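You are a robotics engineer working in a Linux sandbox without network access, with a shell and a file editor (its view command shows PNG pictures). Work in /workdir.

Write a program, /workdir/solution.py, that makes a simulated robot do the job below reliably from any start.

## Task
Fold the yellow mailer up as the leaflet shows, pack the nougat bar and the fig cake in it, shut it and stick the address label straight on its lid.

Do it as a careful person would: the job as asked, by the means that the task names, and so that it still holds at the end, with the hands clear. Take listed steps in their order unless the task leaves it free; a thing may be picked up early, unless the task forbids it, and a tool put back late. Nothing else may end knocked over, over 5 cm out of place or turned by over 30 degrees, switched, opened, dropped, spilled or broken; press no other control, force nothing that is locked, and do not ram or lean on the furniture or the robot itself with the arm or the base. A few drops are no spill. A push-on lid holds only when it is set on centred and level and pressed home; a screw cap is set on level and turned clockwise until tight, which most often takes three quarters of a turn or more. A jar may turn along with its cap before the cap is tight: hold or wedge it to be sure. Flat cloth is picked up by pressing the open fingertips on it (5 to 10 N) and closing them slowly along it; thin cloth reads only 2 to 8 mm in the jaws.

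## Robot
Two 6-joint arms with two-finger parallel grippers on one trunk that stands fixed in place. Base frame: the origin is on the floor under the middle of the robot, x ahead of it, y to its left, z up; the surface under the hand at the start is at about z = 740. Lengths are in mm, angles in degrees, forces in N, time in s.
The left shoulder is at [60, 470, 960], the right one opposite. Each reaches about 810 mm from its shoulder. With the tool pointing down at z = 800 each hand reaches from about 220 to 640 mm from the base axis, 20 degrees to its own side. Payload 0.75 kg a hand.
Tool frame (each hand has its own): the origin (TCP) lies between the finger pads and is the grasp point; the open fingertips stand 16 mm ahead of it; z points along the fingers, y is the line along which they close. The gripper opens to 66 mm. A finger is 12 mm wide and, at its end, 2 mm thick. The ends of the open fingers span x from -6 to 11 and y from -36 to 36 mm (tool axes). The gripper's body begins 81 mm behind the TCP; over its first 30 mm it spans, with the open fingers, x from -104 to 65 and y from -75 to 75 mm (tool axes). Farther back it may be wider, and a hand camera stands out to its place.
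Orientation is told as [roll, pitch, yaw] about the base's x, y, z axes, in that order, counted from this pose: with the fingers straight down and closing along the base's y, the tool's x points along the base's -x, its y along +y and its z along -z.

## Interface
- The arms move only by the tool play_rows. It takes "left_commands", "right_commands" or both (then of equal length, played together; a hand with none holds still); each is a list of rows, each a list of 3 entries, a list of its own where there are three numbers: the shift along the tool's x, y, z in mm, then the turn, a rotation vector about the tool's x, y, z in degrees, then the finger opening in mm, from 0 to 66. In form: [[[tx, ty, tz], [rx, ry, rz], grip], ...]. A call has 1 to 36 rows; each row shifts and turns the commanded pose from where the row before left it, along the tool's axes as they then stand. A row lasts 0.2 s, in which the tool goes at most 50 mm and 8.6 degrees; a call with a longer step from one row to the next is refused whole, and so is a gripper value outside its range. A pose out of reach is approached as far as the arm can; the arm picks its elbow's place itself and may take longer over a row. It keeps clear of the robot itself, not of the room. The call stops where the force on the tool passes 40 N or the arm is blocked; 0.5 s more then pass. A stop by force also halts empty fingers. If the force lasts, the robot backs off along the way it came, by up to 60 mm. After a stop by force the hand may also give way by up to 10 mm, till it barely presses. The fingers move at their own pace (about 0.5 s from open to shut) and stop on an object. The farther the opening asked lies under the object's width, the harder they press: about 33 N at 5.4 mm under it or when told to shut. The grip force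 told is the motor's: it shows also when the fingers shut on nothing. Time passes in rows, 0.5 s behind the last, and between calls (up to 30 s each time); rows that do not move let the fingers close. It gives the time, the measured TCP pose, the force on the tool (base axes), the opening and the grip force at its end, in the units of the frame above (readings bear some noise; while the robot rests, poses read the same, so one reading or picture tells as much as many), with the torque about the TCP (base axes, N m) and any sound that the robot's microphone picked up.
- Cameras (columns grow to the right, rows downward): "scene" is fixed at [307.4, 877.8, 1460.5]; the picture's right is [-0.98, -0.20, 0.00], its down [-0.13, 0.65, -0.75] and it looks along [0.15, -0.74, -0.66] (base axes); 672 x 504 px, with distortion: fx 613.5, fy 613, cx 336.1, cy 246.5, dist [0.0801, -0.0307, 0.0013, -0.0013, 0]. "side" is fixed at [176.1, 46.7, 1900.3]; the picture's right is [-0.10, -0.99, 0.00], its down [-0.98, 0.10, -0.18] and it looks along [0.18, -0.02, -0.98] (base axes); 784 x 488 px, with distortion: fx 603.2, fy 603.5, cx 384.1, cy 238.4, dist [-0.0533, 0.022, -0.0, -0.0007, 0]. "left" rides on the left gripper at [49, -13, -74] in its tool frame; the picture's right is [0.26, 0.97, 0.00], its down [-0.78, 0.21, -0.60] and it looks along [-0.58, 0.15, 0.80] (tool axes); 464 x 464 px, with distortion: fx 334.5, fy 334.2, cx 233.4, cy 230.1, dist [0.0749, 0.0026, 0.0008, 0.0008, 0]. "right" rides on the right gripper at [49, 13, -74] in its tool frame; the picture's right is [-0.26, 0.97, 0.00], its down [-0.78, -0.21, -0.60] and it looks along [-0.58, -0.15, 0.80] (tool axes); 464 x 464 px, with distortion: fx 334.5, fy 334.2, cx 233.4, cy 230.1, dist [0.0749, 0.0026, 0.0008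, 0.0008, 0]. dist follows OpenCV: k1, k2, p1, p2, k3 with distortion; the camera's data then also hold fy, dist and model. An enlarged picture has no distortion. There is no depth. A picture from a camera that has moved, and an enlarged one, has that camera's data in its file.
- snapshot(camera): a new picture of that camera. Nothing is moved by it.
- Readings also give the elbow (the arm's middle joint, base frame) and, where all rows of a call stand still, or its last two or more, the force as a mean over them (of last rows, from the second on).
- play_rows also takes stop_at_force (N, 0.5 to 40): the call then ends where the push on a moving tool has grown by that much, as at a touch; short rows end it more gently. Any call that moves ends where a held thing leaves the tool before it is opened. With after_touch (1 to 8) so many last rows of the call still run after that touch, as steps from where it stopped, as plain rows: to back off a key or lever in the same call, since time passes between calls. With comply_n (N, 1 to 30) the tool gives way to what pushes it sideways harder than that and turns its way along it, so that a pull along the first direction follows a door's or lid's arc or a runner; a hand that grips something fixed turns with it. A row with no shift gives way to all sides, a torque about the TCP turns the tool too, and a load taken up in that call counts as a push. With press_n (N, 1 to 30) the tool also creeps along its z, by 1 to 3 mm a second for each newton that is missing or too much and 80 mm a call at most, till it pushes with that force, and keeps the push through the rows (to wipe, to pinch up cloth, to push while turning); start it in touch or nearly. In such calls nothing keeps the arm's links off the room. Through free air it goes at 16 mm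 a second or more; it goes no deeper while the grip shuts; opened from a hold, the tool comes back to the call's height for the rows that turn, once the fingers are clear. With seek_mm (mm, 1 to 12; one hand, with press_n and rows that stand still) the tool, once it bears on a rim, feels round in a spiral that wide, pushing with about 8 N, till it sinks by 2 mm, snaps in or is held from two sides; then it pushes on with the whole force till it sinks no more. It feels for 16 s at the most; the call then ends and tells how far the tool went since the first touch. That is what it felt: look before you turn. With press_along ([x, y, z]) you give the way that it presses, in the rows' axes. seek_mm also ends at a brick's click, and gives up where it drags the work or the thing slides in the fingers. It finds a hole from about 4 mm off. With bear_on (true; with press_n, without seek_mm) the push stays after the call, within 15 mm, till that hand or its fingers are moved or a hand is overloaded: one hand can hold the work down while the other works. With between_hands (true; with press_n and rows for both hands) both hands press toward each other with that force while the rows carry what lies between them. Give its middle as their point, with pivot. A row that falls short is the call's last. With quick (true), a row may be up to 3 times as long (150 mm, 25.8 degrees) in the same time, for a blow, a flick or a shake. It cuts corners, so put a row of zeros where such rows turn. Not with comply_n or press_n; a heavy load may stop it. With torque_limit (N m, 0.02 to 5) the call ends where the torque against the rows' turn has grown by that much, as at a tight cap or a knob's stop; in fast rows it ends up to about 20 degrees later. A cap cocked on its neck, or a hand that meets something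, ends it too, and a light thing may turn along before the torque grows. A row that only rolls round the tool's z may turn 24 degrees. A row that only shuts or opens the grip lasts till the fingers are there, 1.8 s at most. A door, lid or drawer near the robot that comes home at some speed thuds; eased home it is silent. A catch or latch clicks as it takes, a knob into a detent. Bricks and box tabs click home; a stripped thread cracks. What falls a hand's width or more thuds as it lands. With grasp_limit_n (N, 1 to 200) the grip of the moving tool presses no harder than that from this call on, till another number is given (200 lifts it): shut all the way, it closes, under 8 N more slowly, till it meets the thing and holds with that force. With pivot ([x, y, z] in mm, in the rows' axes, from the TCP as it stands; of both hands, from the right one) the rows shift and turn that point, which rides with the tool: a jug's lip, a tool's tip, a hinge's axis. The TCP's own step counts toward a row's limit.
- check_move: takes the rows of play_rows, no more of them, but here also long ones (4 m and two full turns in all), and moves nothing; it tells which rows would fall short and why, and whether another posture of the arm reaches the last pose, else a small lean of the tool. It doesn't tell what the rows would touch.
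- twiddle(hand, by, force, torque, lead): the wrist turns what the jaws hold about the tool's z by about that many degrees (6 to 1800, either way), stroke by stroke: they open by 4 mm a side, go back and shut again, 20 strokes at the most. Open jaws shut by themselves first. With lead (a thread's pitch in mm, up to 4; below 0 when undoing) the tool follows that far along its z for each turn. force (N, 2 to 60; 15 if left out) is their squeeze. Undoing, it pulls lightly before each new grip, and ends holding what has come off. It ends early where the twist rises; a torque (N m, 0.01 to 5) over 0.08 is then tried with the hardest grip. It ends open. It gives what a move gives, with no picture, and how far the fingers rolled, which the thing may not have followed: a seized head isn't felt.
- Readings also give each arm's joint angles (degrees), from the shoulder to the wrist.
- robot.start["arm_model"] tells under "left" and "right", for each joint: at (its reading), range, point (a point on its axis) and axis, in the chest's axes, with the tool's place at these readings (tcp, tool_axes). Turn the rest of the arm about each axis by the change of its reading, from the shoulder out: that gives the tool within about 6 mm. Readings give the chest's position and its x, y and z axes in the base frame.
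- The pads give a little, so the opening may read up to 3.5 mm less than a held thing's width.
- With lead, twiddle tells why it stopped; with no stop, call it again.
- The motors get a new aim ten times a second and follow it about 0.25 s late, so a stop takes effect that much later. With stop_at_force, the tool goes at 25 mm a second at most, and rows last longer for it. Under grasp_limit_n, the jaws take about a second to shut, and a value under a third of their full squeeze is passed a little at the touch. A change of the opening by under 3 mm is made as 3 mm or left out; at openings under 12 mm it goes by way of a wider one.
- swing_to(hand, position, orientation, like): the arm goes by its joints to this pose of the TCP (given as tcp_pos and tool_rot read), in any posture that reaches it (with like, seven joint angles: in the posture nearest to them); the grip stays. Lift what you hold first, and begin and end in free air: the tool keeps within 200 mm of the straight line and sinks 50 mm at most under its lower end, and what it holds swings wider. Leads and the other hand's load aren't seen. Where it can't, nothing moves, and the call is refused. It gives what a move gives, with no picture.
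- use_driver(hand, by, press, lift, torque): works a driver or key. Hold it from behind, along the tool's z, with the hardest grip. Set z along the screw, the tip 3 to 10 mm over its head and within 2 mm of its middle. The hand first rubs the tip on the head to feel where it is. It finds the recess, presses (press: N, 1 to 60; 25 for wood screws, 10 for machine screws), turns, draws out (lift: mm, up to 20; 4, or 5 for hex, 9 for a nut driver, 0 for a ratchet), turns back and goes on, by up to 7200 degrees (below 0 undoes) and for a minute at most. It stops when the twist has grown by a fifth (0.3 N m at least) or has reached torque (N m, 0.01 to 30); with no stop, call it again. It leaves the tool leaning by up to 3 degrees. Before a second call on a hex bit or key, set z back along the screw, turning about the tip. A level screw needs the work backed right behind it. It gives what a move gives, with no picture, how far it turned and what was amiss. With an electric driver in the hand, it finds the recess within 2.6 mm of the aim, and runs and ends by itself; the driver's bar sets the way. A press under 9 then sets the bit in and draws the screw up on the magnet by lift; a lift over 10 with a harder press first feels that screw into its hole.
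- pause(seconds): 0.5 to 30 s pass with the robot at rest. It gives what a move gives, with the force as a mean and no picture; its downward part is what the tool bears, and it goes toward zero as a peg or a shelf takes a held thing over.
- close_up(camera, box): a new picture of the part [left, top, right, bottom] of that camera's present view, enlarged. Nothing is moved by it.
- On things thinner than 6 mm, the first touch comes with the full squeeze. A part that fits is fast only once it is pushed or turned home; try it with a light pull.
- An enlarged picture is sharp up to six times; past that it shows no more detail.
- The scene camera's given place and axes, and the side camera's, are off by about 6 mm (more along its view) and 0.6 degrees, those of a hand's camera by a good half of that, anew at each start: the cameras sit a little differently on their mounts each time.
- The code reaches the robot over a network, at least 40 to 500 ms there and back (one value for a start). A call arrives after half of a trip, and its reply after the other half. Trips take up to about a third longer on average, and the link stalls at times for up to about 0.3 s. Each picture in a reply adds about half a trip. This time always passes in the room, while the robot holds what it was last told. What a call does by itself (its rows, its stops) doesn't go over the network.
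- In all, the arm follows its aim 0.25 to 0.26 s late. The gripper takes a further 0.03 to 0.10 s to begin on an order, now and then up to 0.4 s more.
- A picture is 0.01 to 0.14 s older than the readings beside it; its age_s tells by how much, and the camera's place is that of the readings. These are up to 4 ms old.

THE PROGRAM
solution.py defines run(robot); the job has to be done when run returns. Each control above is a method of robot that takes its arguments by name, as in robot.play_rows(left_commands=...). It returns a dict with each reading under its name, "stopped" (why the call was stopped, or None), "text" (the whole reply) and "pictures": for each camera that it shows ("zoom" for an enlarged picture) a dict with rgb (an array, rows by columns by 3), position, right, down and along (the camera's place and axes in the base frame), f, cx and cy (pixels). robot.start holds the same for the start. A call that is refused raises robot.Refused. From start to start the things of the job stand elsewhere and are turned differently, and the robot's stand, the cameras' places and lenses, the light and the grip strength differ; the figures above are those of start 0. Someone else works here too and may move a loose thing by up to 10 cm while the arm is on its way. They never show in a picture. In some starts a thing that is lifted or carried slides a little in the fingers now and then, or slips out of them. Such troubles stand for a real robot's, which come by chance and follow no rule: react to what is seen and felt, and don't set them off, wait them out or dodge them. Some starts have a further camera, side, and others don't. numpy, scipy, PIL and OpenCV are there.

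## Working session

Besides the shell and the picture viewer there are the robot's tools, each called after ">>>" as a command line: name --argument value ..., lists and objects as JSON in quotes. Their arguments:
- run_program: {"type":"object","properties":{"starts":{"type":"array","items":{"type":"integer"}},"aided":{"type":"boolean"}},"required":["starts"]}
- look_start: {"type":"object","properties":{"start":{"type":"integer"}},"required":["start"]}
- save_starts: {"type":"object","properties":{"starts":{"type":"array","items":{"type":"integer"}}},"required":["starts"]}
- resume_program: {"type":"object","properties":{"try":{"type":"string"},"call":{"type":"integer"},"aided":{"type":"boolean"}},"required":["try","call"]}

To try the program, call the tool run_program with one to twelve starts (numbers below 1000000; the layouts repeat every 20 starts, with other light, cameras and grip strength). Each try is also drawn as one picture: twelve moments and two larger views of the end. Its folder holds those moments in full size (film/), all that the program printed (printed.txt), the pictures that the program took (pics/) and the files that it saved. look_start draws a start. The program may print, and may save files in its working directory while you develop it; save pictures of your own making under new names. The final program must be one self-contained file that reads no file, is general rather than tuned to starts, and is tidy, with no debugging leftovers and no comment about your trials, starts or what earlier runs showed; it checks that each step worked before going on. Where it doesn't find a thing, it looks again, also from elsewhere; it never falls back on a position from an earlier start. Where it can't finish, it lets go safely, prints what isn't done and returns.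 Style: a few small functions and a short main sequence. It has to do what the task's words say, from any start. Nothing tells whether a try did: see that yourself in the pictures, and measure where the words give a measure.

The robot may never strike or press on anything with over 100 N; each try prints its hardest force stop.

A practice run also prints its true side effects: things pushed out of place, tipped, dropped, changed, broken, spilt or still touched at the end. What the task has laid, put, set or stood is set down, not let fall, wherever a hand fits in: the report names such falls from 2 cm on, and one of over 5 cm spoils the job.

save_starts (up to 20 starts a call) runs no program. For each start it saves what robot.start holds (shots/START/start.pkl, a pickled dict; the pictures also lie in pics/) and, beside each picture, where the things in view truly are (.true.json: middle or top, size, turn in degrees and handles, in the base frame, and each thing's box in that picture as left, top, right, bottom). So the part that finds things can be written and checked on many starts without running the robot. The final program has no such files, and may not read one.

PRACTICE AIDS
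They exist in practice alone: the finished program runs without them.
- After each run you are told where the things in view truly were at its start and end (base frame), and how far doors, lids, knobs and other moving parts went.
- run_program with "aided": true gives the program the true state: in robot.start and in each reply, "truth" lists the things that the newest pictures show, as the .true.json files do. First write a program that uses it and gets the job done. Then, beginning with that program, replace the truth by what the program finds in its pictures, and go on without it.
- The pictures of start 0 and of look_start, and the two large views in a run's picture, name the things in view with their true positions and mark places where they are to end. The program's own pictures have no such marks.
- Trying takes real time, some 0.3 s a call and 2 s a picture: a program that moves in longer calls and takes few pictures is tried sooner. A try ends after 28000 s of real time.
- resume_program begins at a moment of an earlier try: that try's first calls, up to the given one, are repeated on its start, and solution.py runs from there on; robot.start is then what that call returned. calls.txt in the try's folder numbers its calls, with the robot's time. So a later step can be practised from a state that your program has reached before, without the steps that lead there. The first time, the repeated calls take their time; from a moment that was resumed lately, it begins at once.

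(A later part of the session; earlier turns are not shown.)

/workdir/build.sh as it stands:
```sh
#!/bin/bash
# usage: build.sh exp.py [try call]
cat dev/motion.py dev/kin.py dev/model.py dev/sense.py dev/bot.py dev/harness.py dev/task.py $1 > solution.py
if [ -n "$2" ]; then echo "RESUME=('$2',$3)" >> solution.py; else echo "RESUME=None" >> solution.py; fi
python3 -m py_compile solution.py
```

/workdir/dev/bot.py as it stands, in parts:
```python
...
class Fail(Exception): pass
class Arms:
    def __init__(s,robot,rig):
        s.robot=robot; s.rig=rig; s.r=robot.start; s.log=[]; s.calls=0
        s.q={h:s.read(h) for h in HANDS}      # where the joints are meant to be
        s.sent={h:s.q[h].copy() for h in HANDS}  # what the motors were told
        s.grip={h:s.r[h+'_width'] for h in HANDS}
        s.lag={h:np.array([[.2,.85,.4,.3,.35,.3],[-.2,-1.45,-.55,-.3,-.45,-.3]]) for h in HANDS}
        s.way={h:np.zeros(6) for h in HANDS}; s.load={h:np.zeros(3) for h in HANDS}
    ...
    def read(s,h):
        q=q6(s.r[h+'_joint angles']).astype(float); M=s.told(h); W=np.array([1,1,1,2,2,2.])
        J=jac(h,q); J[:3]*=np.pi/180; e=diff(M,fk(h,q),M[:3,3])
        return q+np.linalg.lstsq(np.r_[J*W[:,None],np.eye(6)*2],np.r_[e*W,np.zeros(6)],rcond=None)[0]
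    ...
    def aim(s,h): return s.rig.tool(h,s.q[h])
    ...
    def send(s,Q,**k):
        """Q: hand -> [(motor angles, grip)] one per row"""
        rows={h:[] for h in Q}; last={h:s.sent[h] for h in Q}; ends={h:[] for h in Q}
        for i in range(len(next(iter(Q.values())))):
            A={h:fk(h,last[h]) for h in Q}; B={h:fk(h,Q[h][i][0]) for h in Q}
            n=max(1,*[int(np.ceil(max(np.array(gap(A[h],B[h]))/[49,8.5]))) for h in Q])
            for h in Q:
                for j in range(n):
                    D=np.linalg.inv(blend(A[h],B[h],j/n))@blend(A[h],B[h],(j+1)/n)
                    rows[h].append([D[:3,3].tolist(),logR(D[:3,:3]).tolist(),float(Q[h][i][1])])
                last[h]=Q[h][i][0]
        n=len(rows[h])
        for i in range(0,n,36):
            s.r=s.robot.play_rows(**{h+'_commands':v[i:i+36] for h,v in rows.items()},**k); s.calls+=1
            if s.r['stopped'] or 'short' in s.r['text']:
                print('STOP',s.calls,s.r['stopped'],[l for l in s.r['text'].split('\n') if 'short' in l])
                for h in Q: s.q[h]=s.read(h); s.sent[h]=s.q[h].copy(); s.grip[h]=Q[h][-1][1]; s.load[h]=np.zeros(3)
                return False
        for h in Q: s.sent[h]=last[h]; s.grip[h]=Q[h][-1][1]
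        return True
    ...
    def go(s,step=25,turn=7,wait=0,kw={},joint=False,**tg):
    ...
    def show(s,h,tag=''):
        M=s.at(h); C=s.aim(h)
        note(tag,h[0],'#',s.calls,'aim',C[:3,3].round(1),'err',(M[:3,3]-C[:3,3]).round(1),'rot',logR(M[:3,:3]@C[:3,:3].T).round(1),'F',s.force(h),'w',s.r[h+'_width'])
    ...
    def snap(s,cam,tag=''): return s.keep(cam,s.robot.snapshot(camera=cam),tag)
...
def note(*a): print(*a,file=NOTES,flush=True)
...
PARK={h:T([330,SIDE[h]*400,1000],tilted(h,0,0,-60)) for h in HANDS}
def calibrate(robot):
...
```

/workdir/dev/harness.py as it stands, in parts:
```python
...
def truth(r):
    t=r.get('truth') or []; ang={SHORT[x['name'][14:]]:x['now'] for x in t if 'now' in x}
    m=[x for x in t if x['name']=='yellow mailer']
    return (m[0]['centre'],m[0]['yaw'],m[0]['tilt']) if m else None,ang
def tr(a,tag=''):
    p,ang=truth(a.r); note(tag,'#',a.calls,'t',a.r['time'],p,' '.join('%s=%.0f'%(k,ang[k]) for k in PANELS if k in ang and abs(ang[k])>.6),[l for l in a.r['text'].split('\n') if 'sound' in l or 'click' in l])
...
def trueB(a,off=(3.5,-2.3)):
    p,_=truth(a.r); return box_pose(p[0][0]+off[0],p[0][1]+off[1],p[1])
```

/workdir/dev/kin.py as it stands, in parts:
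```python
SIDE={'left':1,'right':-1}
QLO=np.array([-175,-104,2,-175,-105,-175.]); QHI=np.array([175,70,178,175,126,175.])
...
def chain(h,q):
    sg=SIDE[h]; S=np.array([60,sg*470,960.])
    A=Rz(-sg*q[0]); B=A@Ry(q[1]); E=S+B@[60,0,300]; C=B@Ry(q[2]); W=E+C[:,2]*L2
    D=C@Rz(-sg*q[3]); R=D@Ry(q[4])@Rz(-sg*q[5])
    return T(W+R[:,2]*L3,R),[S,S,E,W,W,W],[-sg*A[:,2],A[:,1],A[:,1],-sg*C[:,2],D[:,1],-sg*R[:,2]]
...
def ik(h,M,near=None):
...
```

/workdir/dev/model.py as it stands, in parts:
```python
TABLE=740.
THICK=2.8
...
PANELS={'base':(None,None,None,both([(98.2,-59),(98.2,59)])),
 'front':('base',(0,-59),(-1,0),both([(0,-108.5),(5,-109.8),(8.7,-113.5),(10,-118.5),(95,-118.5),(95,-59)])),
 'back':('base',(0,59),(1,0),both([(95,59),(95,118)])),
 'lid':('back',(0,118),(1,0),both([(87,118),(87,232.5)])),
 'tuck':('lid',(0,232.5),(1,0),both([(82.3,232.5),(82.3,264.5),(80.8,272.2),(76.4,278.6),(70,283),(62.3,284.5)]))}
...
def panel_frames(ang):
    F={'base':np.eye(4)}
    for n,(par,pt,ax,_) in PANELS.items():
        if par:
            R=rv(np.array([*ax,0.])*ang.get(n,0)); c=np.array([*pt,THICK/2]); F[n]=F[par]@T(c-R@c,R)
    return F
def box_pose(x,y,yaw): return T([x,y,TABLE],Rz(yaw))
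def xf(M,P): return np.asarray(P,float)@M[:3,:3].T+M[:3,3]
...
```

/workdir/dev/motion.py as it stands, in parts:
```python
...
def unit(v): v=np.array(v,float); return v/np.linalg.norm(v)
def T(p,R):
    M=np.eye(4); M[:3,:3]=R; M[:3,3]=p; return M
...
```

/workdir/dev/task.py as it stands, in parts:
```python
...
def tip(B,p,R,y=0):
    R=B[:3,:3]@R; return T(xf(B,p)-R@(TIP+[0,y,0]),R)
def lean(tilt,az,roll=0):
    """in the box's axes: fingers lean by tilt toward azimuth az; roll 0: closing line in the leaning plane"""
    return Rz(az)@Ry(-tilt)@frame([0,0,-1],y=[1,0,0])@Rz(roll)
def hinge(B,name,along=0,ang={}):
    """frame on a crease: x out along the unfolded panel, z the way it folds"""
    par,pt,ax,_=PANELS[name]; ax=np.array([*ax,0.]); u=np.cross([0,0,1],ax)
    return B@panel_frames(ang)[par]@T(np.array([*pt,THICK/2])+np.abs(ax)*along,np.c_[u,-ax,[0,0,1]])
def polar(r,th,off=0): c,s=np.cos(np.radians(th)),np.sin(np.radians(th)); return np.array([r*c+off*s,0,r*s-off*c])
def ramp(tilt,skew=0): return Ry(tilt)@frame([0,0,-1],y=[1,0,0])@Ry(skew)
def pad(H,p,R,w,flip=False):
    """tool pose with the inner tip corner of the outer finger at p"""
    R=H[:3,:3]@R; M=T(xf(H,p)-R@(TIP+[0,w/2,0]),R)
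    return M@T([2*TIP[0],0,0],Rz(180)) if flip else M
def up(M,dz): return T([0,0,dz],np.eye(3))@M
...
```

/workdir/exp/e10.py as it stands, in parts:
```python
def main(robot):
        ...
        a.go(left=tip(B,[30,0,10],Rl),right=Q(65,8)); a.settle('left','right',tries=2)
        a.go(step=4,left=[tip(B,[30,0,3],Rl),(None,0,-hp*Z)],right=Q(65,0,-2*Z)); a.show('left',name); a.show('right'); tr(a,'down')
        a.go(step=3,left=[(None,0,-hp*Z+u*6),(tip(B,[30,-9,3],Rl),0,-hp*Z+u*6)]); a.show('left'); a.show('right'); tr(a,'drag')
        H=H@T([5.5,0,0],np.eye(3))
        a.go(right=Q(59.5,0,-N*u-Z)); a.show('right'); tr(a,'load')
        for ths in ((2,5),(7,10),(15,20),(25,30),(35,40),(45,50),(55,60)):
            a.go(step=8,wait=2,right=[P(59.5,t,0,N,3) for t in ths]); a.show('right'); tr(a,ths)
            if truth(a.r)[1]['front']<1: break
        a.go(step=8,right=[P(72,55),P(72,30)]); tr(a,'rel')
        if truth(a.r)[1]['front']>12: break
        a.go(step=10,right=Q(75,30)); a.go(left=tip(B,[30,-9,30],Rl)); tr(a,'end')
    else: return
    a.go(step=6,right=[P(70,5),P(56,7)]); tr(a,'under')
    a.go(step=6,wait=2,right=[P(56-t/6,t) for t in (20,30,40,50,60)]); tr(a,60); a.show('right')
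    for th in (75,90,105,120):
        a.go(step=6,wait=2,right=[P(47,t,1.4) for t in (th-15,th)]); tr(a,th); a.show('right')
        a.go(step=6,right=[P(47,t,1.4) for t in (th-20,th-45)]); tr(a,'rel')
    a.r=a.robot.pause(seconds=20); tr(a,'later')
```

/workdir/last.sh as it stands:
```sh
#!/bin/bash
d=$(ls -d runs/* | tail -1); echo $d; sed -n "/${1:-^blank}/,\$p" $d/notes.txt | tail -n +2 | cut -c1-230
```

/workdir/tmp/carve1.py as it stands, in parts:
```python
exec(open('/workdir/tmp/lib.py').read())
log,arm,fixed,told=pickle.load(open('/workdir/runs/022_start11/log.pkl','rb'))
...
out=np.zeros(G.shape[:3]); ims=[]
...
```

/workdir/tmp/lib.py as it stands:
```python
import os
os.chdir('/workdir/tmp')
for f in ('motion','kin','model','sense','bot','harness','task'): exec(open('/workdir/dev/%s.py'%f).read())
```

View /workdir/tmp/a.png

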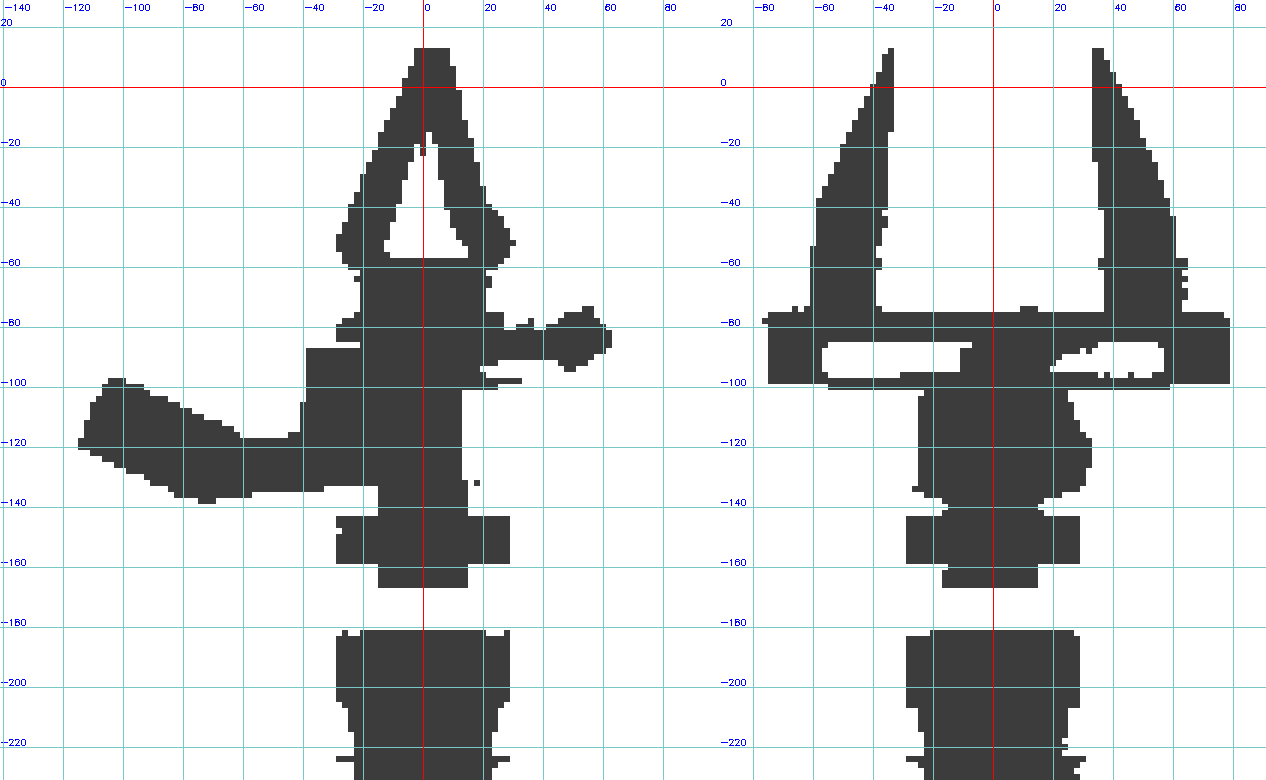

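```bash
cd /workdir
cat > dev/clear.py <<'EOF'
from scipy.spatial import ConvexHull, cKDTree
def _box(x,y,z): return np.array([[a,b,c] for a in x for b in y for c in z],float)
def parts(h,w):
    P={}
    for s in (1,-1):
        f=[(x,s*(w/2+y),z) for z,xs,t in ((15,(-3,8),2),(-38,(-24,21),24),(-55,(-28,29),26)) for x in xs for y in (0,t)]
        P['finger%+d'%s]=np.array(f,float)
        P['root%+d'%s]=_box((-21,21),(s*(w/2+3),s*(w/2+28)),(-55,-78))
    P['rail']=_box((-28,22),(-76,76),(-77,-100))
    P['motor']=_box((-40,14),(-25,25),(-87,-137))
    P['cam']=_box((22,64),(-13*SIDE[h]-10,-13*SIDE[h]+10),(-73,-95))
    P['dummy']=np.array([(x,y,z) for x,z in ((-40,-117),(-62,-116),(-105,-97),(-115,-120),(-72,-139),(-40,-135)) for y in (-22,22)],float)
    P['wrist']=_box((-30,30),(-30,30),(-137,-230))
    return P
_C={}
def _surf(V,d):
    H=ConvexHull(V); o=[]
    for s in H.simplices:
        a,b,c=V[s]; n=int(max(np.linalg.norm(a-b),np.linalg.norm(a-c),np.linalg.norm(b-c))/d)+1
        o+=[a+(b-a)*i/n+(c-a)*j/n for i in range(n+1) for j in range(n+1-i)]
    o=np.array(o); return o[np.unique(np.round(o/d*1.6),axis=0,return_index=True)[1]]
def hand_pts(h,w):
    k=(h,round(w))
    if k not in _C:
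        P=parts(h,round(w)); S={n:np.r_[V,_surf(V,3 if 'fing' in n else 6)] for n,V in P.items()}
        _C[k]=np.concatenate(list(S.values())),np.concatenate([[n]*len(v) for n,v in S.items()])
    return _C[k]
def arm_pts(h,M):
    q=ik(h,M)
    if q is None: return np.zeros((0,3))
    _,P,_=chain(h,q); return np.linspace(P[3],P[2],16)
def poly_dist(P,poly):
    A=np.array(poly,float); Bv=np.roll(A,-1,0); D=Bv-A
    t=np.clip(((P[:,None]-A)*D).sum(-1)/((D*D).sum(-1)+1e-9),0,1); d=np.linalg.norm(P[:,None]-A-t[...,None]*D,axis=-1).min(1)
    cr=((A[:,1]>P[:,None,1])!=(Bv[:,1]>P[:,None,1]))&(P[:,None,0]<A[:,0]+(P[:,None,1]-A[:,1])*D[:,0]/(D[:,1]+1e-12))
    return np.where(cr.sum(1)%2,-d,d)
def card_gaps(h,M,w,B,ang,near=8):
    P,N=hand_pts(h,w); W=xf(M,P); out=[]
    for n,F in panel_frames(ang).items():
        L=xf(np.linalg.inv(B@F),W); dz=np.abs(L[:,2]-THICK/2)-THICK/2; k=np.nonzero(dz<near)[0]
        if not len(k): continue
        e=poly_dist(L[k,:2],PANELS[n][3]); d=np.where(e>0,np.hypot(e,np.maximum(dz[k],0)),np.where(dz[k]<0,e,dz[k]))
        i=d.argmin()
        if d[i]<near: out.append('%s/%s:%.0f'%(n,N[k[i]],d[i]))
    return out
def plate_gap(h,M,w):
    W=xf(M,hand_pts(h,w)[0]); return np.hypot(np.maximum(W[:,0]-172,0),np.maximum(W[:,2]-845,0)).min()
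def hands_gap(Ml,wl,Mr,wr):
    A,na=hand_pts('left',wl); Bp,nb=hand_pts('right',wr); A=xf(Ml,A); Bp=xf(Mr,Bp)
    d,j=cKDTree(Bp).query(A,distance_upper_bound=80); i=d.argmin()
    best=(d[i],na[i]+'/'+nb[j[i]]) if np.isfinite(d[i]) else (80,'')
    fa,fb=arm_pts('left',Ml),arm_pts('right',Mr)
    for X,Y,r in ((fa,Bp,35),(fb,A,35),(fa,fb,70)):
        if len(X) and len(Y):
            e=cKDTree(Y).query(X)[0].min()-r
            if e<best[0]: best=(e,'forearm')
    return best
def report(B,ang,tag='',near=8,**hands):
    s=[str(tag)]
    for h,(M,w) in hands.items():
        q=ik(h,M); bad=q is None or (q<QLO+4).any() or (q>QHI-4).any() or abs(q[4])<15
        W=xf(M,hand_pts(h,w)[0])
        s.append('%s%s %s pl%.0f zmin%.0f %s'%(h[0].upper(),'!!' if bad else '',None if q is None else q.round().astype(int),min(99,plate_gap(h,M,w)),W[:,2].min()-TABLE,' '.join(card_gaps(h,M,w,B,ang,near))))
    if len(hands)==2: s.append('hands %.0f %s'%hands_gap(*hands['left'],*hands['right']))
    print(' | '.join(s))
def render(B,ang,hands={},eye=(-.3,.6,.75),size=420,span=420,mid=None,extra=[]):
    z=-unit(eye); x=unit(np.cross(z,[0,0,1]) if abs(z[2])<.999 else [0,-1,0]); y=np.cross(z,x); Rv=np.array([x,y,z])
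    mid=xf(B,[0,20,60]) if mid is None else np.array(mid); k=size/span
    im=np.full((size,size,3),(120,130,70),np.uint8); Z=np.full((size,size),1e9); gx,gy=np.meshgrid(np.arange(size),np.arange(size))
    def face(V,col,edge=False):
        U=(V-mid)@Rv.T; U[:,:2]=U[:,:2]*k+size/2; n=np.cross(V[1]-V[0],V[-1]-V[0]); 
        if len(V)>3: n=sum(np.cross(V[i]-V[0],V[i+1]-V[0]) for i in range(1,len(V)-1))
        n=n/(np.linalg.norm(n)+1e-9); nv=Rv@n
        if abs(nv[2])<.02: return
        m=np.zeros((size,size),np.uint8); pts=np.round(U[:,:2]).astype(np.int32); cv2.fillPoly(m,[pts],1)
        if edge: cv2.polylines(m,[pts],True,2)
        d=U[0,2]-((gx-U[0,0])*nv[0]+(gy-U[0,1])*nv[1])/k/nv[2]; s=(m>0)&(d<Z+(m==2)*.5); Z[s]=d[s]
        im[s]=np.array(col)*(.5+.5*abs(n@unit([.3,.5,.8]))); im[s&(m==2)]=(0,60,90)
    for n,F in panel_frames(ang).items():
        P=np.array(PANELS[n][3]); face(xf(B@F,np.c_[P,np.full(len(P),THICK/2)]),(40,210,250),True)
    solids=[(xf(M,V),(200,120,120) if h=='left' else (120,120,220)) for h,(M,w) in hands.items() for V in parts(h,w).values()]
    for V,col in solids+[(_box((60,172),(-400,400),(820,845)),(60,60,60))]+extra:
        for s in ConvexHull(V).simplices: face(V[s],col)
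    return im
def sheet(ims,cols=3,name='a.png'):
    ims=list(ims); ims+=[ims[0]*0]*(-len(ims)%cols); cv2.imwrite(name,np.vstack([np.hstack(ims[i:i+cols]) for i in range(0,len(ims),cols)]))
EOF
echo "exec(open('/workdir/dev/clear.py').read())" >> tmp/lib.py
cat > tmp/t.py <<'EOF'
exec(open('/workdir/tmp/lib.py').read())
B=box_pose(420,0,-90); ims=[]
for Rl,hp in ((lean(35,-30,180),[30,15,3]),(lean(40,-45,180),[30,15,3]),(lean(35,-20,90),[30,15,3]),(lean(35,-20,-90),[30,15,3])):
  print()
  for th in (0,60,90,120,150):
    H=hinge(B,'front',35); R=ramp(10,-15); 
    Mr=pad(H,polar(59.5 if th<70 else 48,th,0 if th<70 else 1.4),R,30); Ml=tip(B,hp,Rl)
    report(B,{'front':th},th,left=(Ml,0),right=(Mr,30))
  ims.append(render(B,{'front':th},dict(left=(Ml,0),right=(Mr,30))))
sheet(ims,2)
EOF
python3 tmp/t.py
```

```text
0 | L!! [42 70 36 37 70  0] pl99 zmin1 base/finger+1:-49 | R [ 60  37  98  -2  27 -30] pl49 zmin-1 front/finger+1:-0 | hands 40 rail/rail
60 | L!! [42 70 36 37 70  0] pl99 zmin1 base/finger+1:-49 | R [ 57  33  93   0  36 -35] pl87 zmin51 front/finger+1:-2 | hands 30 rail/rail
90 | L!! [42 70 36 37 70  0] pl99 zmin1 base/finger+1:-49 | R [ 54  36  88   2  37 -39] pl99 zmin47 front/finger+1:-13 | hands 11 rail/finger-1
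120 | L!! [42 70 36 37 70  0] pl99 zmin1 base/finger+1:-49 | R [ 52  39  84   3  39 -42] pl99 zmin41 front/finger+1:-13 | hands 1 rail/finger-1
150 | L!! [42 70 36 37 70  0] pl99 zmin1 base/finger+1:-49 | R [ 50  43  80   3  39 -44] pl99 zmin24 front/finger+1:-14 | hands 0 rail/rail

0 | L!! None pl99 zmin1 base/finger+1:-48 | R [ 60  37  98  -2  27 -30] pl49 zmin-1 front/finger+1:-0 | hands 50 rail/rail
60 | L!! None pl99 zmin1 base/finger+1:-48 | R [ 57  33  93   0  36 -35] pl87 zmin51 front/finger+1:-2 | hands 44 rail/rail
90 | L!! None pl99 zmin1 base/finger+1:-48 | R [ 54  36  88   2  37 -39] pl99 zmin47 front/finger+1:-13 | hands 21 rail/finger-1
120 | L!! None pl99 zmin1 base/finger+1:-48 | R [ 52  39  84   3  39 -42] pl99 zmin41 front/finger+1:-13 | hands 2 rail/finger-1
150 | L!! None pl99 zmin1 base/finger+1:-48 | R [ 50  43  80   3  39 -44] pl99 zmin24 front/finger+1:-14 | hands 1 rail/rail

0 | L [42 63 52 39 57 93] pl99 zmin-1 base/finger+1:-45 | R [ 60  37  98  -2  27 -30] pl49 zmin-1 front/finger+1:-0 | hands 61 rail/rail
60 | L [42 63 52 39 57 93] pl99 zmin-1 base/finger+1:-45 | R [ 57  33  93   0  36 -35] pl87 zmin51 front/finger+1:-2 | hands 53 cam/rail
90 | L [42 63 52 39 57 93] pl99 zmin-1 base/finger+1:-45 | R [ 54  36  88   2  37 -39] pl99 zmin47 front/finger+1:-13 | hands 31 finger+1/finger-1
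120 | L [42 63 52 39 57 93] pl99 zmin-1 base/finger+1:-45 front/rail:7 | R [ 52  39  84   3  39 -42] pl99 zmin41 front/finger+1:-13 | hands 11 cam/finger-1
150 | L [42 63 52 39 57 93] pl99 zmin-1 base/finger+1:-45 | R [ 50  43  80   3  39 -44] pl99 zmin24 front/finger+1:-14 | hands 1 cam/finger-1

0 | L [ 43  63  51  39  57 -86] pl99 zmin-1 base/finger-1:-45 | R [ 60  37  98  -2  27 -30] pl49 zmin-1 front/finger+1:-0 | hands 43 dummy/rail
60 | L [ 43  63  51  39  57 -86] pl99 zmin-1 base/finger-1:-45 | R [ 57  33  93   0  36 -35] pl87 zmin51 front/finger+1:-2 | hands 2 dummy/rail
90 | L [ 43  63  51  39  57 -86] pl99 zmin-1 base/finger-1:-45 | R [ 54  36  88   2  37 -39] pl99 zmin47 front/finger+1:-13 | hands 1 dummy/rail
120 | L [ 43  63  51  39  57 -86] pl99 zmin-1 base/finger-1:-45 | R [ 52  39  84   3  39 -42] pl99 zmin41 front/finger+1:-13 | hands 1 dummy/rail
150 | L [ 43  63  51  39  57 -86] pl99 zmin-1 base/finger-1:-45 | R [ 50  43  80   3  39 -44] pl99 zmin24 front/finger+1:-14 | hands 1 dummy/motor
```

```bash
cd /workdir; sed -i 's/np.where(dz\[k\]<0,e,dz\[k\])/dz[k]/' dev/clear.py; cat > tmp/t.py <<'EOF'
exec(open('/workdir/tmp/lib.py').read())
B=box_pose(411,1,-91); ims=[]
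Ml=tip(B,[30,0,3],lean(35,15,180)); H=hinge(B,'front',35)
for th,tilt,r,w in ((59,10,59.5,30),(62,28,57,30),(62,28,20,12),(62,28,20,3),(90,0,20,3),(120,-30,20,3),(135,-45,20,3),(145,-55,20,3)):
    Mr=pad(H,polar(r,th,1.4),ramp(tilt,-10),w)
    report(B,{'front':th},th,left=(Ml,0),right=(Mr,w))
    ims.append(render(B,{'front':th},dict(left=(Ml,0),right=(Mr,w)),eye=(-.1,-1,.4),size=330))
sheet(ims,4)
EOF
python3 tmp/t.py
```

```text
59 | L [50 49 80 40 23 30] pl99 zmin1 base/finger+1:-1 | R [ 60  35  90  -5  42 -27] pl75 zmin50 front/finger+1:0 | hands 8 cam/finger-1
62 | L [50 49 80 40 23 30] pl99 zmin1 base/finger+1:-1 | R [ 66  33  98 -39  35   5] pl47 zmin49 front/finger+1:0 | hands 9 cam/finger-1
62 | L [50 49 80 40 23 30] pl99 zmin1 base/finger+1:-1 | R [ 65  38  97 -43  31   9] pl52 zmin16 front/finger+1:-0 | hands 2 cam/finger-1
62 | L [50 49 80 40 23 30] pl99 zmin1 base/finger+1:-1 | R [ 66  38  97 -44  31  10] pl48 zmin16 front/finger+1:-0 | hands 7 cam/finger-1
90 | L [50 49 80 40 23 30] pl99 zmin1 base/finger+1:-1 front/rail:6 | R [ 54  43  81   8  48 -40] pl99 zmin20 front/finger+1:-0 | hands -2 forearm
120 | L [50 49 80 40 23 30] pl99 zmin1 base/finger+1:-1 front/finger+1:-1 fearL/rail:3 | R [ 45  61  51  28  84 -49] pl99 zmin16 front/finger+1:-0 | hands 0 finger-1/finger-1
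135 | L [50 49 80 40 23 30] pl99 zmin1 base/finger+1:-1 front/finger-1:-1 fearL/rail:5 | R!! None pl99 zmin12 front/finger+1:-0 | hands 0 finger-1/finger-1
145 | L [50 49 80 40 23 30] pl99 zmin1 base/finger+1:-1 front/finger+1:-1 fearL/rail:8 | R!! None pl99 zmin0 base/finger-1:6 front/finger+1:-0 back/rail:-1 | hands 0 finger-1/finger+1
```

View /workdir/tmp/a.png

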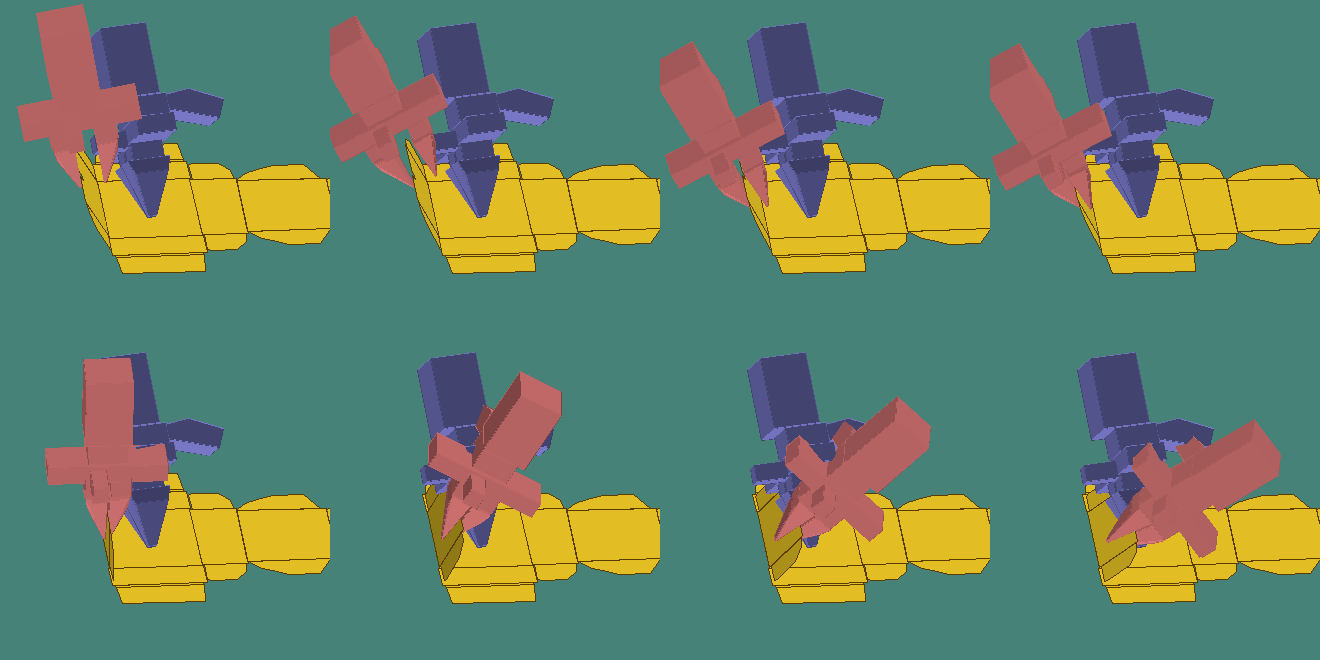

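```bash
cd /workdir; python3 - <<'EOF'
s=open('exp/e10.py').read()
i=s.index("        a.go(step=8,right=[P(72,55)")
s=s[:i]+"""        if truth(a.r)[1]['front']>40: break
        a.go(step=8,right=[P(72,55),P(72,30)]); tr(a,'rel')
        a.go(step=10,right=Q(75,30)); a.go(left=tip(B,[30,-9,30],Rl)); tr(a,'end')
    a.strict=True
    def watch(tag,ts=(.5,3)):
        o=[truth(a.r)[1]['front']]
        for t in ts: a.r=a.robot.pause(seconds=t); a.calls+=1; o.append(truth(a.r)[1]['front'])
        note('  WATCH',tag,o,truth(a.r)[0])
    H=hinge(trueB(a),'front',35)
    G=lambda r,th,w,F=0*Z,skew=-10,tilt=None:(pad(H,polar(r,th,1.4),ramp(90-th if tilt is None else tilt,skew),max(w,2.8)),w,F)
    a.go(step=6,right=[G(58,66,30,-3*u,tilt=18),G(56,66,20,-3*u),G(38,66,10,-3*u)]); a.show('right'); tr(a,'in')
    a.go(step=6,wait=2,right=[G(38,66,6),G(38,66,0)]); a.show('right'); tr(a,'pinch')
    a.go(left=[tip(B,[30,-9,8],Rl),tip(B,[-60,10,120],Rl)]); tr(a,'alone'); a.go(joint=True,step=40,left=PARK['left'])
    a.go(step=6,turn=4,wait=1,right=G(38,90,0,-7*Z)); a.show('right'); tr(a,90)
    H=H@T([50,0,0],np.eye(3))
    a.go(step=6,turn=4,wait=1,right=G(38,100,0,-5*Z)); a.show('right'); tr(a,'drag')
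    for th in (115,125,135):
        a.go(step=6,turn=4,wait=1,right=G(38,th,0,-7*Z)); a.show('right'); tr(a,th); note(a.r['right_gripper_force'])
    watch('held')
    for th in (120,105,90):
        a.go(step=6,turn=4,wait=1,right=G(38,th,0,-3*Z)); a.show('right'); tr(a,th)
    a.go(wait=3,right=(None,66)); watch('open'); a.snap('right')
    a.go(right=up(a.aim('right'),45)); watch('free',(1,5,20))
"""
open('exp/e13.py','w').write(s)
b=open('dev/bot.py').read()
b=b.replace("                return False\n","                if s.strict: raise Fail('stopped')\n                return False\n").replace("s.log=[]; s.calls=0","s.log=[]; s.calls=0; s.strict=False")
open('dev/bot.py','w').write(b)
EOF
cat > tmp/t.py <<'EOF'
exec(open('/workdir/tmp/lib.py').read())
for dx,th in ((0,66),(0,90),(-50,100),(-50,135),(-50,140)):
    B=box_pose(411+dx,1,-91); H=hinge(B,'front',35); Mr=pad(H,polar(38,th,1.4),ramp(90-th,-10),3)
    report(B,{'front':th},th,right=(Mr,3))
EOF
python3 tmp/t.py; ./build.sh exp/e13.py 019_start11 74
```

```text
66 | R [ 65  35  96 -33  33  -1] pl47 zmin33 front/finger+1:-0
90 | R [ 54  41  81   7  50 -39] pl99 zmin38 front/finger+1:-0
100 | R [ 55  40  83  17  56 -43] pl82 zmin37 front/finger+1:-0
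135 | R [ 44  66  46  38  95 -47] pl99 zmin25 front/finger+1:-0
140 | R!! [ 43  72  37  41 102 -44] pl99 zmin22 front/finger+1:-0
```

>>> resume_program --try "019_start11" --call 74 --aided true

```text
start 11: the program ran to its end; ended at 206 s after 22 calls; force stops 0; side effects: none; picture: runs/023_start11/film.png
truly, at the start (base frame, mm): yellow mailer middle [333.0, -6.0, 741.0], turned -96.0 degrees; nougat bar middle [501.0, 412.0, 748.0], turned 69.0 degrees; yellow mailer inside top [337.0, -7.0, 743.0], turned -96.0 degrees; fig cake middle [291.0, 330.0, 749.0], turned 147.0 degrees; address label middle [477.0, -396.0, 816.0], turned -68.0 degrees; yellow mailer left inner wall middle [353.0, 186.0, 741.0], turned to 0.0 degrees (shut 90.0, open 0.0); yellow mailer left wall top middle [349.0, 154.0, 741.0], turned to 0.0 degrees (shut 90.0, open 0.0); yellow mailer left outer wall middle [346.0, 121.0, 741.0], turned to -0.0 degrees (shut 90.0, open 0.0); yellow mailer left back ear middle [432.0, 105.0, 741.0], turned to 0.0 degrees (shut 90.0, open 0.0); yellow mailer right outer wall middle [319.0, -134.0, 741.0], turned to -0.0 degrees (shut 90.0, open 0.0); yellow mailer right wall top middle [316.0, -166.0, 741.0], turned to 0.0 degrees (shut 90.0, open 0.0); yellow mailer right back ear middle [407.0, -136.0, 741.0], turned to 0.0 degrees (shut 90.0, open 0.0); yellow mailer left front ear middle [258.0, 123.0, 741.0], turned to -0.0 degrees (shut 90.0, open 0.0); yellow mailer right inner wall middle [313.0, -198.0, 741.0], turned to 0.0 degrees (shut 90.0, open 0.0); yellow mailer right front ear middle [233.0, -118.0, 741.0], turned to -0.0 degrees (shut 90.0, open 0.0); yellow mailer back wall middle [421.0, -16.0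, 741.0], turned to -0.0 degrees (shut 90.0, open 0.0)
truly, at the end (base frame, mm): yellow mailer middle [400.0, 4.0, 742.0], turned -91.0 degrees; nougat bar middle [501.0, 412.0, 748.0], turned 69.0 degrees; yellow mailer inside top [404.0, 3.0, 743.0], turned -91.0 degrees; fig cake middle [291.0, 330.0, 749.0], turned 147.0 degrees; address label middle [477.0, -396.0, 816.0], turned -68.0 degrees; yellow mailer front wall middle [315.0, 6.0, 753.0], turned to 23.9 degrees (shut 90.0, open 0.0); yellow mailer right front ear middle [313.0, -116.0, 753.0], turned to 0.0 degrees (shut 90.0, open 0.0); yellow mailer right outer wall middle [397.0, -124.0, 742.0], turned to 0.0 degrees (shut 90.0, open 0.0); yellow mailer left front ear middle [318.0, 127.0, 753.0], turned to 0.0 degrees (shut 90.0, open 0.0); yellow mailer right wall top middle [397.0, -157.0, 742.0], turned to -0.0 degrees (shut 90.0, open 0.0); yellow mailer right inner wall middle [396.0, -190.0, 742.0], turned to -0.0 degrees (shut 90.0, open 0.0); yellow mailer left outer wall middle [403.0, 131.0, 742.0], turned to 0.0 degrees (shut 90.0, open 0.0); yellow mailer back wall middle [489.0, 1.0, 742.0], turned to -0.2 degrees (shut 90.0, open 0.0); yellow mailer right back ear middle [485.0, -120.0, 742.0], turned to 0.0 degrees (shut 90.0, open 0.0); yellow mailer left wall top middle [404.0, 164.0, 742.0], turned to -0.0 degrees (shut 90.0, open 0.0); yellow mailer left back ear middle [490.0, 123.0, 742.0], turned to 0.0 degrees (shut 90.0, open 0.0)
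truly, parts that move: yellow mailer left inner wall turns from 90 (shut) to 0 (open) degrees: 0 at the start, 0 to 0 on the way, -0 at the end; yellow mailer left wall top turns from 90 (shut) to 0 (open) degrees: 0 at the start, 0 to 0 on the way, -0 at the end; yellow mailer left outer wall turns from 90 (shut) to 0 (open) degrees: -0 at the start, -0 to 0.1 on the way, 0 at the end; yellow mailer left back ear turns from 90 (shut) to 0 (open) degrees: 0 at the start, 0 to 0 on the way, 0 at the end; yellow mailer right outer wall turns from 90 (shut) to 0 (open) degrees: -0 at the start, -0 to -0 on the way, 0 at the end; yellow mailer right wall top turns from 90 (shut) to 0 (open) degrees: 0 at the start, 0 to 0 on the way, -0 at the end; yellow mailer right back ear turns from 90 (shut) to 0 (open) degrees: 0 at the start, 0 to 0 on the way, 0 at the end; yellow mailer left front ear turns from 90 (shut) to 0 (open) degrees: -0 at the start, -0 to -0 on the way, 0 at the end
```

```bash
cd /workdir; ./last.sh '^(55, 60)'
```

```text
runs/023_start11
 r # 75 aim [333.7 -33.  791. ] err [ 6.6 -3.3 -0.4] rot [-0.4 -0.2  0.1] F [-1.5 -2.7  5. ] w 9.9
in # 75 t 143.2 ([408.0, 3.0, 741.0], -91.0, 0) front=33 []
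 r # 76 aim [330.5 -32.9 789.6] err [ 2.6  0.6 -1. ] rot [-0.2 -0.1 -0. ] F [ 0.4 -0.4  3.3] w 0.0
pinch # 76 t 144.6 ([408.0, 3.0, 741.0], -91.0, 0) front=33 []
alone # 77 t 147.3 ([405.0, 4.0, 742.0], -91.0, 0) front=33 []
 r # 79 aim [351.9 -33.3 794.1] err [ -0.6  -4.6 -10.4] rot [-1.5  1.  -0. ] F [-7.4 -9.9  1.5] w 0.0
90 # 79 t 154.0 ([405.0, 4.0, 742.0], -91.0, 0) front=33 []
 r # 80 aim [311.1 -32.6 793.3] err [ -1.4  -4.2 -11.8] rot [-1.8  1.   0.1] F [ 6.4  7.3 -2.5] w 0.0
drag # 80 t 156.2 ([401.0, 4.0, 742.0], -91.0, 0) front=30 []
 r # 81 aim [324.2 -32.8 789.2] err [  1.   -4.5 -10. ] rot [-1.3  0.7  0.5] F [-9.2 -9.7  3.2] w 0.0
115 # 81 t 157.9 ([401.0, 4.0, 742.0], -91.0, 0) front=30 []
23.5
 r # 82 aim [332.1 -33.  784.6] err [  1.5  -4.2 -11.4] rot [-1.4  0.5  0.3] F [-11.4 -11.2   4.2] w 0.0
125 # 82 t 159.3 ([401.0, 4.0, 742.0], -91.0, 0) front=30 []
24.0
 r # 83 aim [339.2 -33.1 778.7] err [  1.1  -3.4 -12.2] rot [-1.7  0.4  0. ] F [-14.  -12.8   4.8] w 0.0
135 # 83 t 160.8 ([401.0, 4.0, 742.0], -91.0, 0) front=30 []
24.0
  WATCH held [29.9, 29.9, 29.9] ([401.0, 4.0, 742.0], -91.0, 0)
 r # 86 aim [328.3 -32.9 787.1] err [ 2.3 -1.9 -7.4] rot [-0.8 -0.2  0.1] F [12.1 12.3 -4.9] w 0.0
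120 # 86 t 167.2 ([400.0, 4.0, 742.0], -91.0, 0) front=24 []
 r # 87 aim [315.5 -32.7 792.3] err [ 1.1 -2.  -6.1] rot [-0.8 -0.1  0.1] F [ 8.7 10.9 -5.6] w 0.0
105 # 87 t 168.8 ([400.0, 4.0, 742.0], -91.0, 0) front=24 []
 r # 88 aim [301.9 -32.4 794.1] err [ 1.  -0.9 -5. ] rot [-0.9 -0.  -0. ] F [ 7.9 10.7 -5.6] w 0.0
90 # 88 t 170.5 ([400.0, 4.0, 742.0], -91.0, 0) front=24 []
  WATCH open [23.9, 23.9, 23.9] ([400.0, 4.0, 742.0], -91.0, 0)
  WATCH free [23.9, 23.9, 23.9, 23.9] ([400.0, 4.0, 742.0], -91.0, 0)
```

```bash
cd /workdir; sed -n '/^rel # 75/,$p' runs/019_start11/notes.txt | cut -c1-200; grep -n "front wall turns" runs/0*/printed.txt | head -3; sed -n 70,80p runs/019_start11/calls.txt | cut -c1-150
```

```text
rel # 75 t 139.8 ([408.0, 3.0, 741.0], -91.0, 0) front=27 []
under # 76 t 142.3 ([408.0, 3.0, 741.0], -91.0, 0) front=19 []
60 # 77 t 145.5 ([408.0, 3.0, 741.0], -91.0, 0) front=56 []
 r # 77 aim [339.6 -33.  798.3] err [-5.6  1.2 -3.9] rot [-0.6  0.8  0.5] F [-7.5 -4.8 -3.1] w 30.6
75 # 78 t 147.4 ([408.0, 3.0, 741.0], -91.0, 0) front=70 []
 r # 78 aim [349.1 -33.2 803.5] err [-3.6  1.1 -2.3] rot [-0.6  0.7  0.2] F [-10.3 -11.3   0. ] w 30.6
rel # 79 t 149.4 ([407.0, 3.0, 741.0], -91.0, 0) front=40 []
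90 # 80 t 152.3 ([407.0, 3.0, 741.0], -91.0, 0) front=81 []
 r # 80 aim [361.2 -33.4 805.5] err [-5.8  0.9 -3.1] rot [-0.8  0.6  0.1] F [-12.9 -12.7   2.1] w 30.3
rel # 81 t 154.3 ([407.0, 3.0, 741.0], -91.0, 0) front=52 []
105 # 82 t 157.2 ([410.0, 5.0, 741.0], -90.0, 0) front=82 []
 r # 82 aim [373.4 -33.6 804.3] err [-14.2   3.7  -4. ] rot [-1.2  1.4  0.5] F [-23.1 -19.6   5. ] w 28.9
rel # 83 t 159.2 ([410.0, 5.0, 741.0], -90.0, 0) front=59 []
120 # 84 t 161.3 ([410.0, 6.0, 741.0], -90.0, 0) front=82 []
 r # 84 aim [359.7 -29.8 800.7] err [0. 0. 0.] rot [0. 0. 0.] F [-22.5 -19.9   6.8] w 28.9
rel # 85 t 163.2 ([412.0, 7.0, 741.0], -90.0, 0) front=80 []
later # 85 t 183.8 ([411.0, 6.0, 741.0], -90.0, 0) front=80 []
70 131.9 s play_rows
71 133.3 s play_rows
72 134.8 s play_rows
73 136.2 s play_rows
74 137.7 s play_rows
75 139.8 s play_rows
76 142.3 s play_rows
77 145.5 s play_rows
78 147.4 s play_rows
79 149.4 s play_rows
80 152.3 s play_rows
```

```bash
cd /workdir; python3 - <<'EOF'
s=open('exp/e10.py').read()
i=s.index("    for th in (75,90,105,120):")
s=s[:i]+"""    a.go(step=6,wait=2,right=[P(47,t,1.4) for t in (60,75)]); tr(a,75)
    a.strict=True
    def watch(tag,ts=(.5,3)):
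        o=[truth(a.r)[1]['front']]
        for t in ts: a.r=a.robot.pause(seconds=t); a.calls+=1; o.append(truth(a.r)[1]['front'])
        note('  WATCH',tag,o,truth(a.r)[0])
    H=hinge(trueB(a),'front',35)
    G=lambda r,th,w,F=0*Z,skew=-10,tilt=None:(pad(H,polar(r,th,1.4),ramp(90-th if tilt is None else tilt,skew),max(w,2.8)),w,F)
    a.go(step=6,right=[G(45,72,20,-3*u),G(30,72,12,-3*u-3*Z)]); a.show('right'); tr(a,'in')
    a.go(step=6,wait=2,right=[G(30,72,6),G(30,72,0)]); a.show('right'); tr(a,'pinch')
    a.go(left=[tip(B,[30,-9,8],Rl),tip(B,[-60,10,120],Rl)]); tr(a,'alone'); a.go(joint=True,step=40,left=PARK['left'])
    a.go(step=6,turn=4,wait=1,right=G(30,90,0,-7*Z)); a.show('right'); tr(a,90)
    H=H@T([50,0,0],np.eye(3))
    a.go(step=6,turn=4,wait=1,right=G(30,100,0,-5*Z)); a.show('right'); tr(a,'drag')
    for th in (115,125,135):
        a.go(step=6,turn=4,wait=1,right=G(30,th,0,-7*Z)); a.show('right'); tr(a,th); note(a.r['right_gripper_force'])
    watch('held')
    for th in (120,105,90):
        a.go(step=6,turn=4,wait=1,right=G(30,th,0,-3*Z)); a.show('right'); tr(a,th)
    a.go(wait=3,right=(None,66)); watch('open'); a.snap('right')
    a.go(right=up(a.aim('right'),45)); watch('free',(1,5,20))
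"""
open('exp/e13.py','w').write(s)
EOF
./build.sh exp/e13.py 019_start11 78
```

```text
(no output)
```

>>> resume_program --try "019_start11" --call 78 --aided true

```text
start 11: the program ran to its end; ended at 215 s after 22 calls; force stops 0; side effects: none; picture: runs/024_start11/film.png
truly, at the start (base frame, mm): yellow mailer middle [333.0, -6.0, 741.0], turned -96.0 degrees; nougat bar middle [501.0, 412.0, 748.0], turned 69.0 degrees; yellow mailer inside top [337.0, -7.0, 743.0], turned -96.0 degrees; fig cake middle [291.0, 330.0, 749.0], turned 147.0 degrees; address label middle [477.0, -396.0, 816.0], turned -68.0 degrees; yellow mailer left inner wall middle [353.0, 186.0, 741.0], turned to 0.0 degrees (shut 90.0, open 0.0); yellow mailer left wall top middle [349.0, 154.0, 741.0], turned to 0.0 degrees (shut 90.0, open 0.0); yellow mailer left outer wall middle [346.0, 121.0, 741.0], turned to -0.0 degrees (shut 90.0, open 0.0); yellow mailer left back ear middle [432.0, 105.0, 741.0], turned to 0.0 degrees (shut 90.0, open 0.0); yellow mailer right outer wall middle [319.0, -134.0, 741.0], turned to -0.0 degrees (shut 90.0, open 0.0); yellow mailer right wall top middle [316.0, -166.0, 741.0], turned to 0.0 degrees (shut 90.0, open 0.0); yellow mailer right back ear middle [407.0, -136.0, 741.0], turned to 0.0 degrees (shut 90.0, open 0.0); yellow mailer left front ear middle [258.0, 123.0, 741.0], turned to -0.0 degrees (shut 90.0, open 0.0); yellow mailer right inner wall middle [313.0, -198.0, 741.0], turned to 0.0 degrees (shut 90.0, open 0.0); yellow mailer right front ear middle [233.0, -118.0, 741.0], turned to -0.0 degrees (shut 90.0, open 0.0); yellow mailer back wall middle [421.0, -16.0, 741.0], turned to -0.0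 degrees (shut 90.0, open 0.0)
truly, at the end (base frame, mm): yellow mailer middle [359.0, 3.0, 742.0], turned -91.0 degrees; nougat bar middle [501.0, 412.0, 748.0], turned 69.0 degrees; yellow mailer inside top [363.0, 3.0, 743.0], turned -91.0 degrees; fig cake middle [291.0, 330.0, 749.0], turned 147.0 degrees; address label middle [477.0, -396.0, 816.0], turned -68.0 degrees; yellow mailer front wall middle [294.0, 4.0, 770.0], turned to 78.5 degrees (shut 90.0, open 0.0); yellow mailer right front ear middle [291.0, -117.0, 769.0], turned to -1.4 degrees (shut 90.0, open 0.0); yellow mailer right outer wall middle [356.0, -125.0, 742.0], turned to 0.1 degrees (shut 90.0, open 0.0); yellow mailer left front ear middle [297.0, 125.0, 769.0], turned to -1.4 degrees (shut 90.0, open 0.0); yellow mailer right wall top middle [355.0, -158.0, 742.0], turned to -0.0 degrees (shut 90.0, open 0.0); yellow mailer back wall middle [448.0, 1.0, 742.0], turned to -0.0 degrees (shut 90.0, open 0.0); yellow mailer left outer wall middle [362.0, 131.0, 742.0], turned to 0.3 degrees (shut 90.0, open 0.0); yellow mailer right back ear middle [443.0, -120.0, 742.0], turned to 0.1 degrees (shut 90.0, open 0.0); yellow mailer right inner wall middle [355.0, -190.0, 742.0], turned to -0.0 degrees (shut 90.0, open 0.0); yellow mailer left wall top middle [363.0, 164.0, 742.0], turned to 0.0 degrees (shut 90.0, open 0.0); yellow mailer left back ear middle [449.0, 122.0, 742.0], turned to 0.3 degrees (shut 90.0, open 0.0)
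truly, parts that move: yellow mailer left inner wall turns from 90 (shut) to 0 (open) degrees: 0 at the start, 0 to 0 on the way, -0 at the end; yellow mailer left wall top turns from 90 (shut) to 0 (open) degrees: 0 at the start, 0 to 0 on the way, 0 at the end; yellow mailer left outer wall turns from 90 (shut) to 0 (open) degrees: -0 at the start, -0 to 0.3 on the way, 0.3 at the end; yellow mailer left back ear turns from 90 (shut) to 0 (open) degrees: 0 at the start, 0 to 0.3 on the way, 0.3 at the end; yellow mailer right outer wall turns from 90 (shut) to 0 (open) degrees: -0 at the start, -0 to 0.1 on the way, 0.1 at the end; yellow mailer right wall top turns from 90 (shut) to 0 (open) degrees: 0 at the start, 0 to 0 on the way, -0 at the end; yellow mailer right back ear turns from 90 (shut) to 0 (open) degrees: 0 at the start, 0 to 0.1 on the way, 0.1 at the end; yellow mailer left front ear turns from 90 (shut) to 0 (open) degrees: -0 at the start, -1.6 to -0 on the way, -1.4 at the end
```

```bash
cd /workdir; ./last.sh '^75 #'
```

```text
runs/024_start11
 r # 79 aim [342.5 -33.2 785.3] err [-1.4  1.  -3. ] rot [-0.5  0.1  0.3] F [-2.2  2.5  6. ] w 12.6
in # 79 t 152.3 ([407.0, 3.0, 741.0], -91.0, 0) front=69 []
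 r # 80 aim [338.1 -33.1 783.9] err [ 0.   0.8 -3.6] rot [-0.6 -0.2  0. ] F [2.6 7.4 4.5] w 2.0
pinch # 80 t 153.7 ([407.0, 3.0, 741.0], -91.0, 0) front=71 []
alone # 81 t 156.4 ([407.0, 3.0, 741.0], -91.0, 0) front=71 []
 r # 83 aim [351.9 -33.3 786.1] err [ 0.5  0.2 -3.3] rot [-0.6  0.1  0.5] F [-7.3 -8.   9.7] w 2.0
90 # 83 t 162.8 ([409.0, 3.0, 741.0], -90.0, 0) front=89 []
 r # 84 aim [309.7 -32.6 785.4] err [ 3.  -2.8 -3.1] rot [-0.5 -0.3  0.2] F [ 7.7  9.  -0.5] w 2.0
drag # 84 t 165.3 ([363.0, 0.0, 741.0], -91.0, 0) front=97 []
 r # 85 aim [320.8 -32.8 781.9] err [ 0.9 -1.  -3.3] rot [-0.5  0.3  0.4] F [ -9.5 -10.6   8.3] w 2.0
115 # 85 t 167.0 ([360.0, 2.0, 741.0], -91.0, 0) front=115 []
32.4
 r # 86 aim [327.5 -32.9 778. ] err [ 1.  -0.9 -2.9] rot [-0.3  0.3  0.4] F [-11.  -11.2   9.7] w 1.7
125 # 86 t 168.4 ([360.0, 2.0, 741.0], -91.0, 0) front=125 []
32.3
 r # 87 aim [333.5 -33.  773. ] err [ 1.3 -0.4 -2.7] rot [-0.6  0.4  0.2] F [-12.9 -13.   11.1] w 1.7
135 # 87 t 169.9 ([360.0, 2.0, 741.0], -91.0, 0) front=135 fearL=-1 []
31.7
  WATCH held [135.2, 135.3, 135.5] ([360.0, 2.0, 741.0], -91.0, 0)
 r # 90 aim [324.3 -32.8 780.1] err [ 1.5 -0.5 -3. ] rot [-0.3 -0.1  0.1] F [11.4 10.1 -1.2] w 1.7
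120 # 90 t 176.3 ([361.0, 2.0, 742.0], -91.0, 0) front=120 fearL=-1 []
 r # 91 aim [313.5 -32.7 784.6] err [ 1.9 -0.8 -3.3] rot [-0.4 -0.3 -0.1] F [ 9.1 11.  -3.6] w 1.7
105 # 91 t 177.9 ([361.0, 2.0, 742.0], -91.0, 0) front=104 fearL=-1 []
 r # 92 aim [301.9 -32.4 786.1] err [ 1.   0.1 -3.3] rot [-0.5 -0.2 -0.3] F [ 6.8 10.2 -3.4] w 1.7
90 # 92 t 179.6 ([359.0, 3.0, 742.0], -91.0, 0) front=90 fearL=-1 []
  WATCH open [78.5, 78.5, 78.5] ([359.0, 3.0, 742.0], -91.0, 0)
  WATCH free [78.5, 78.5, 78.5, 78.5] ([359.0, 3.0, 742.0], -91.0, 0)
```

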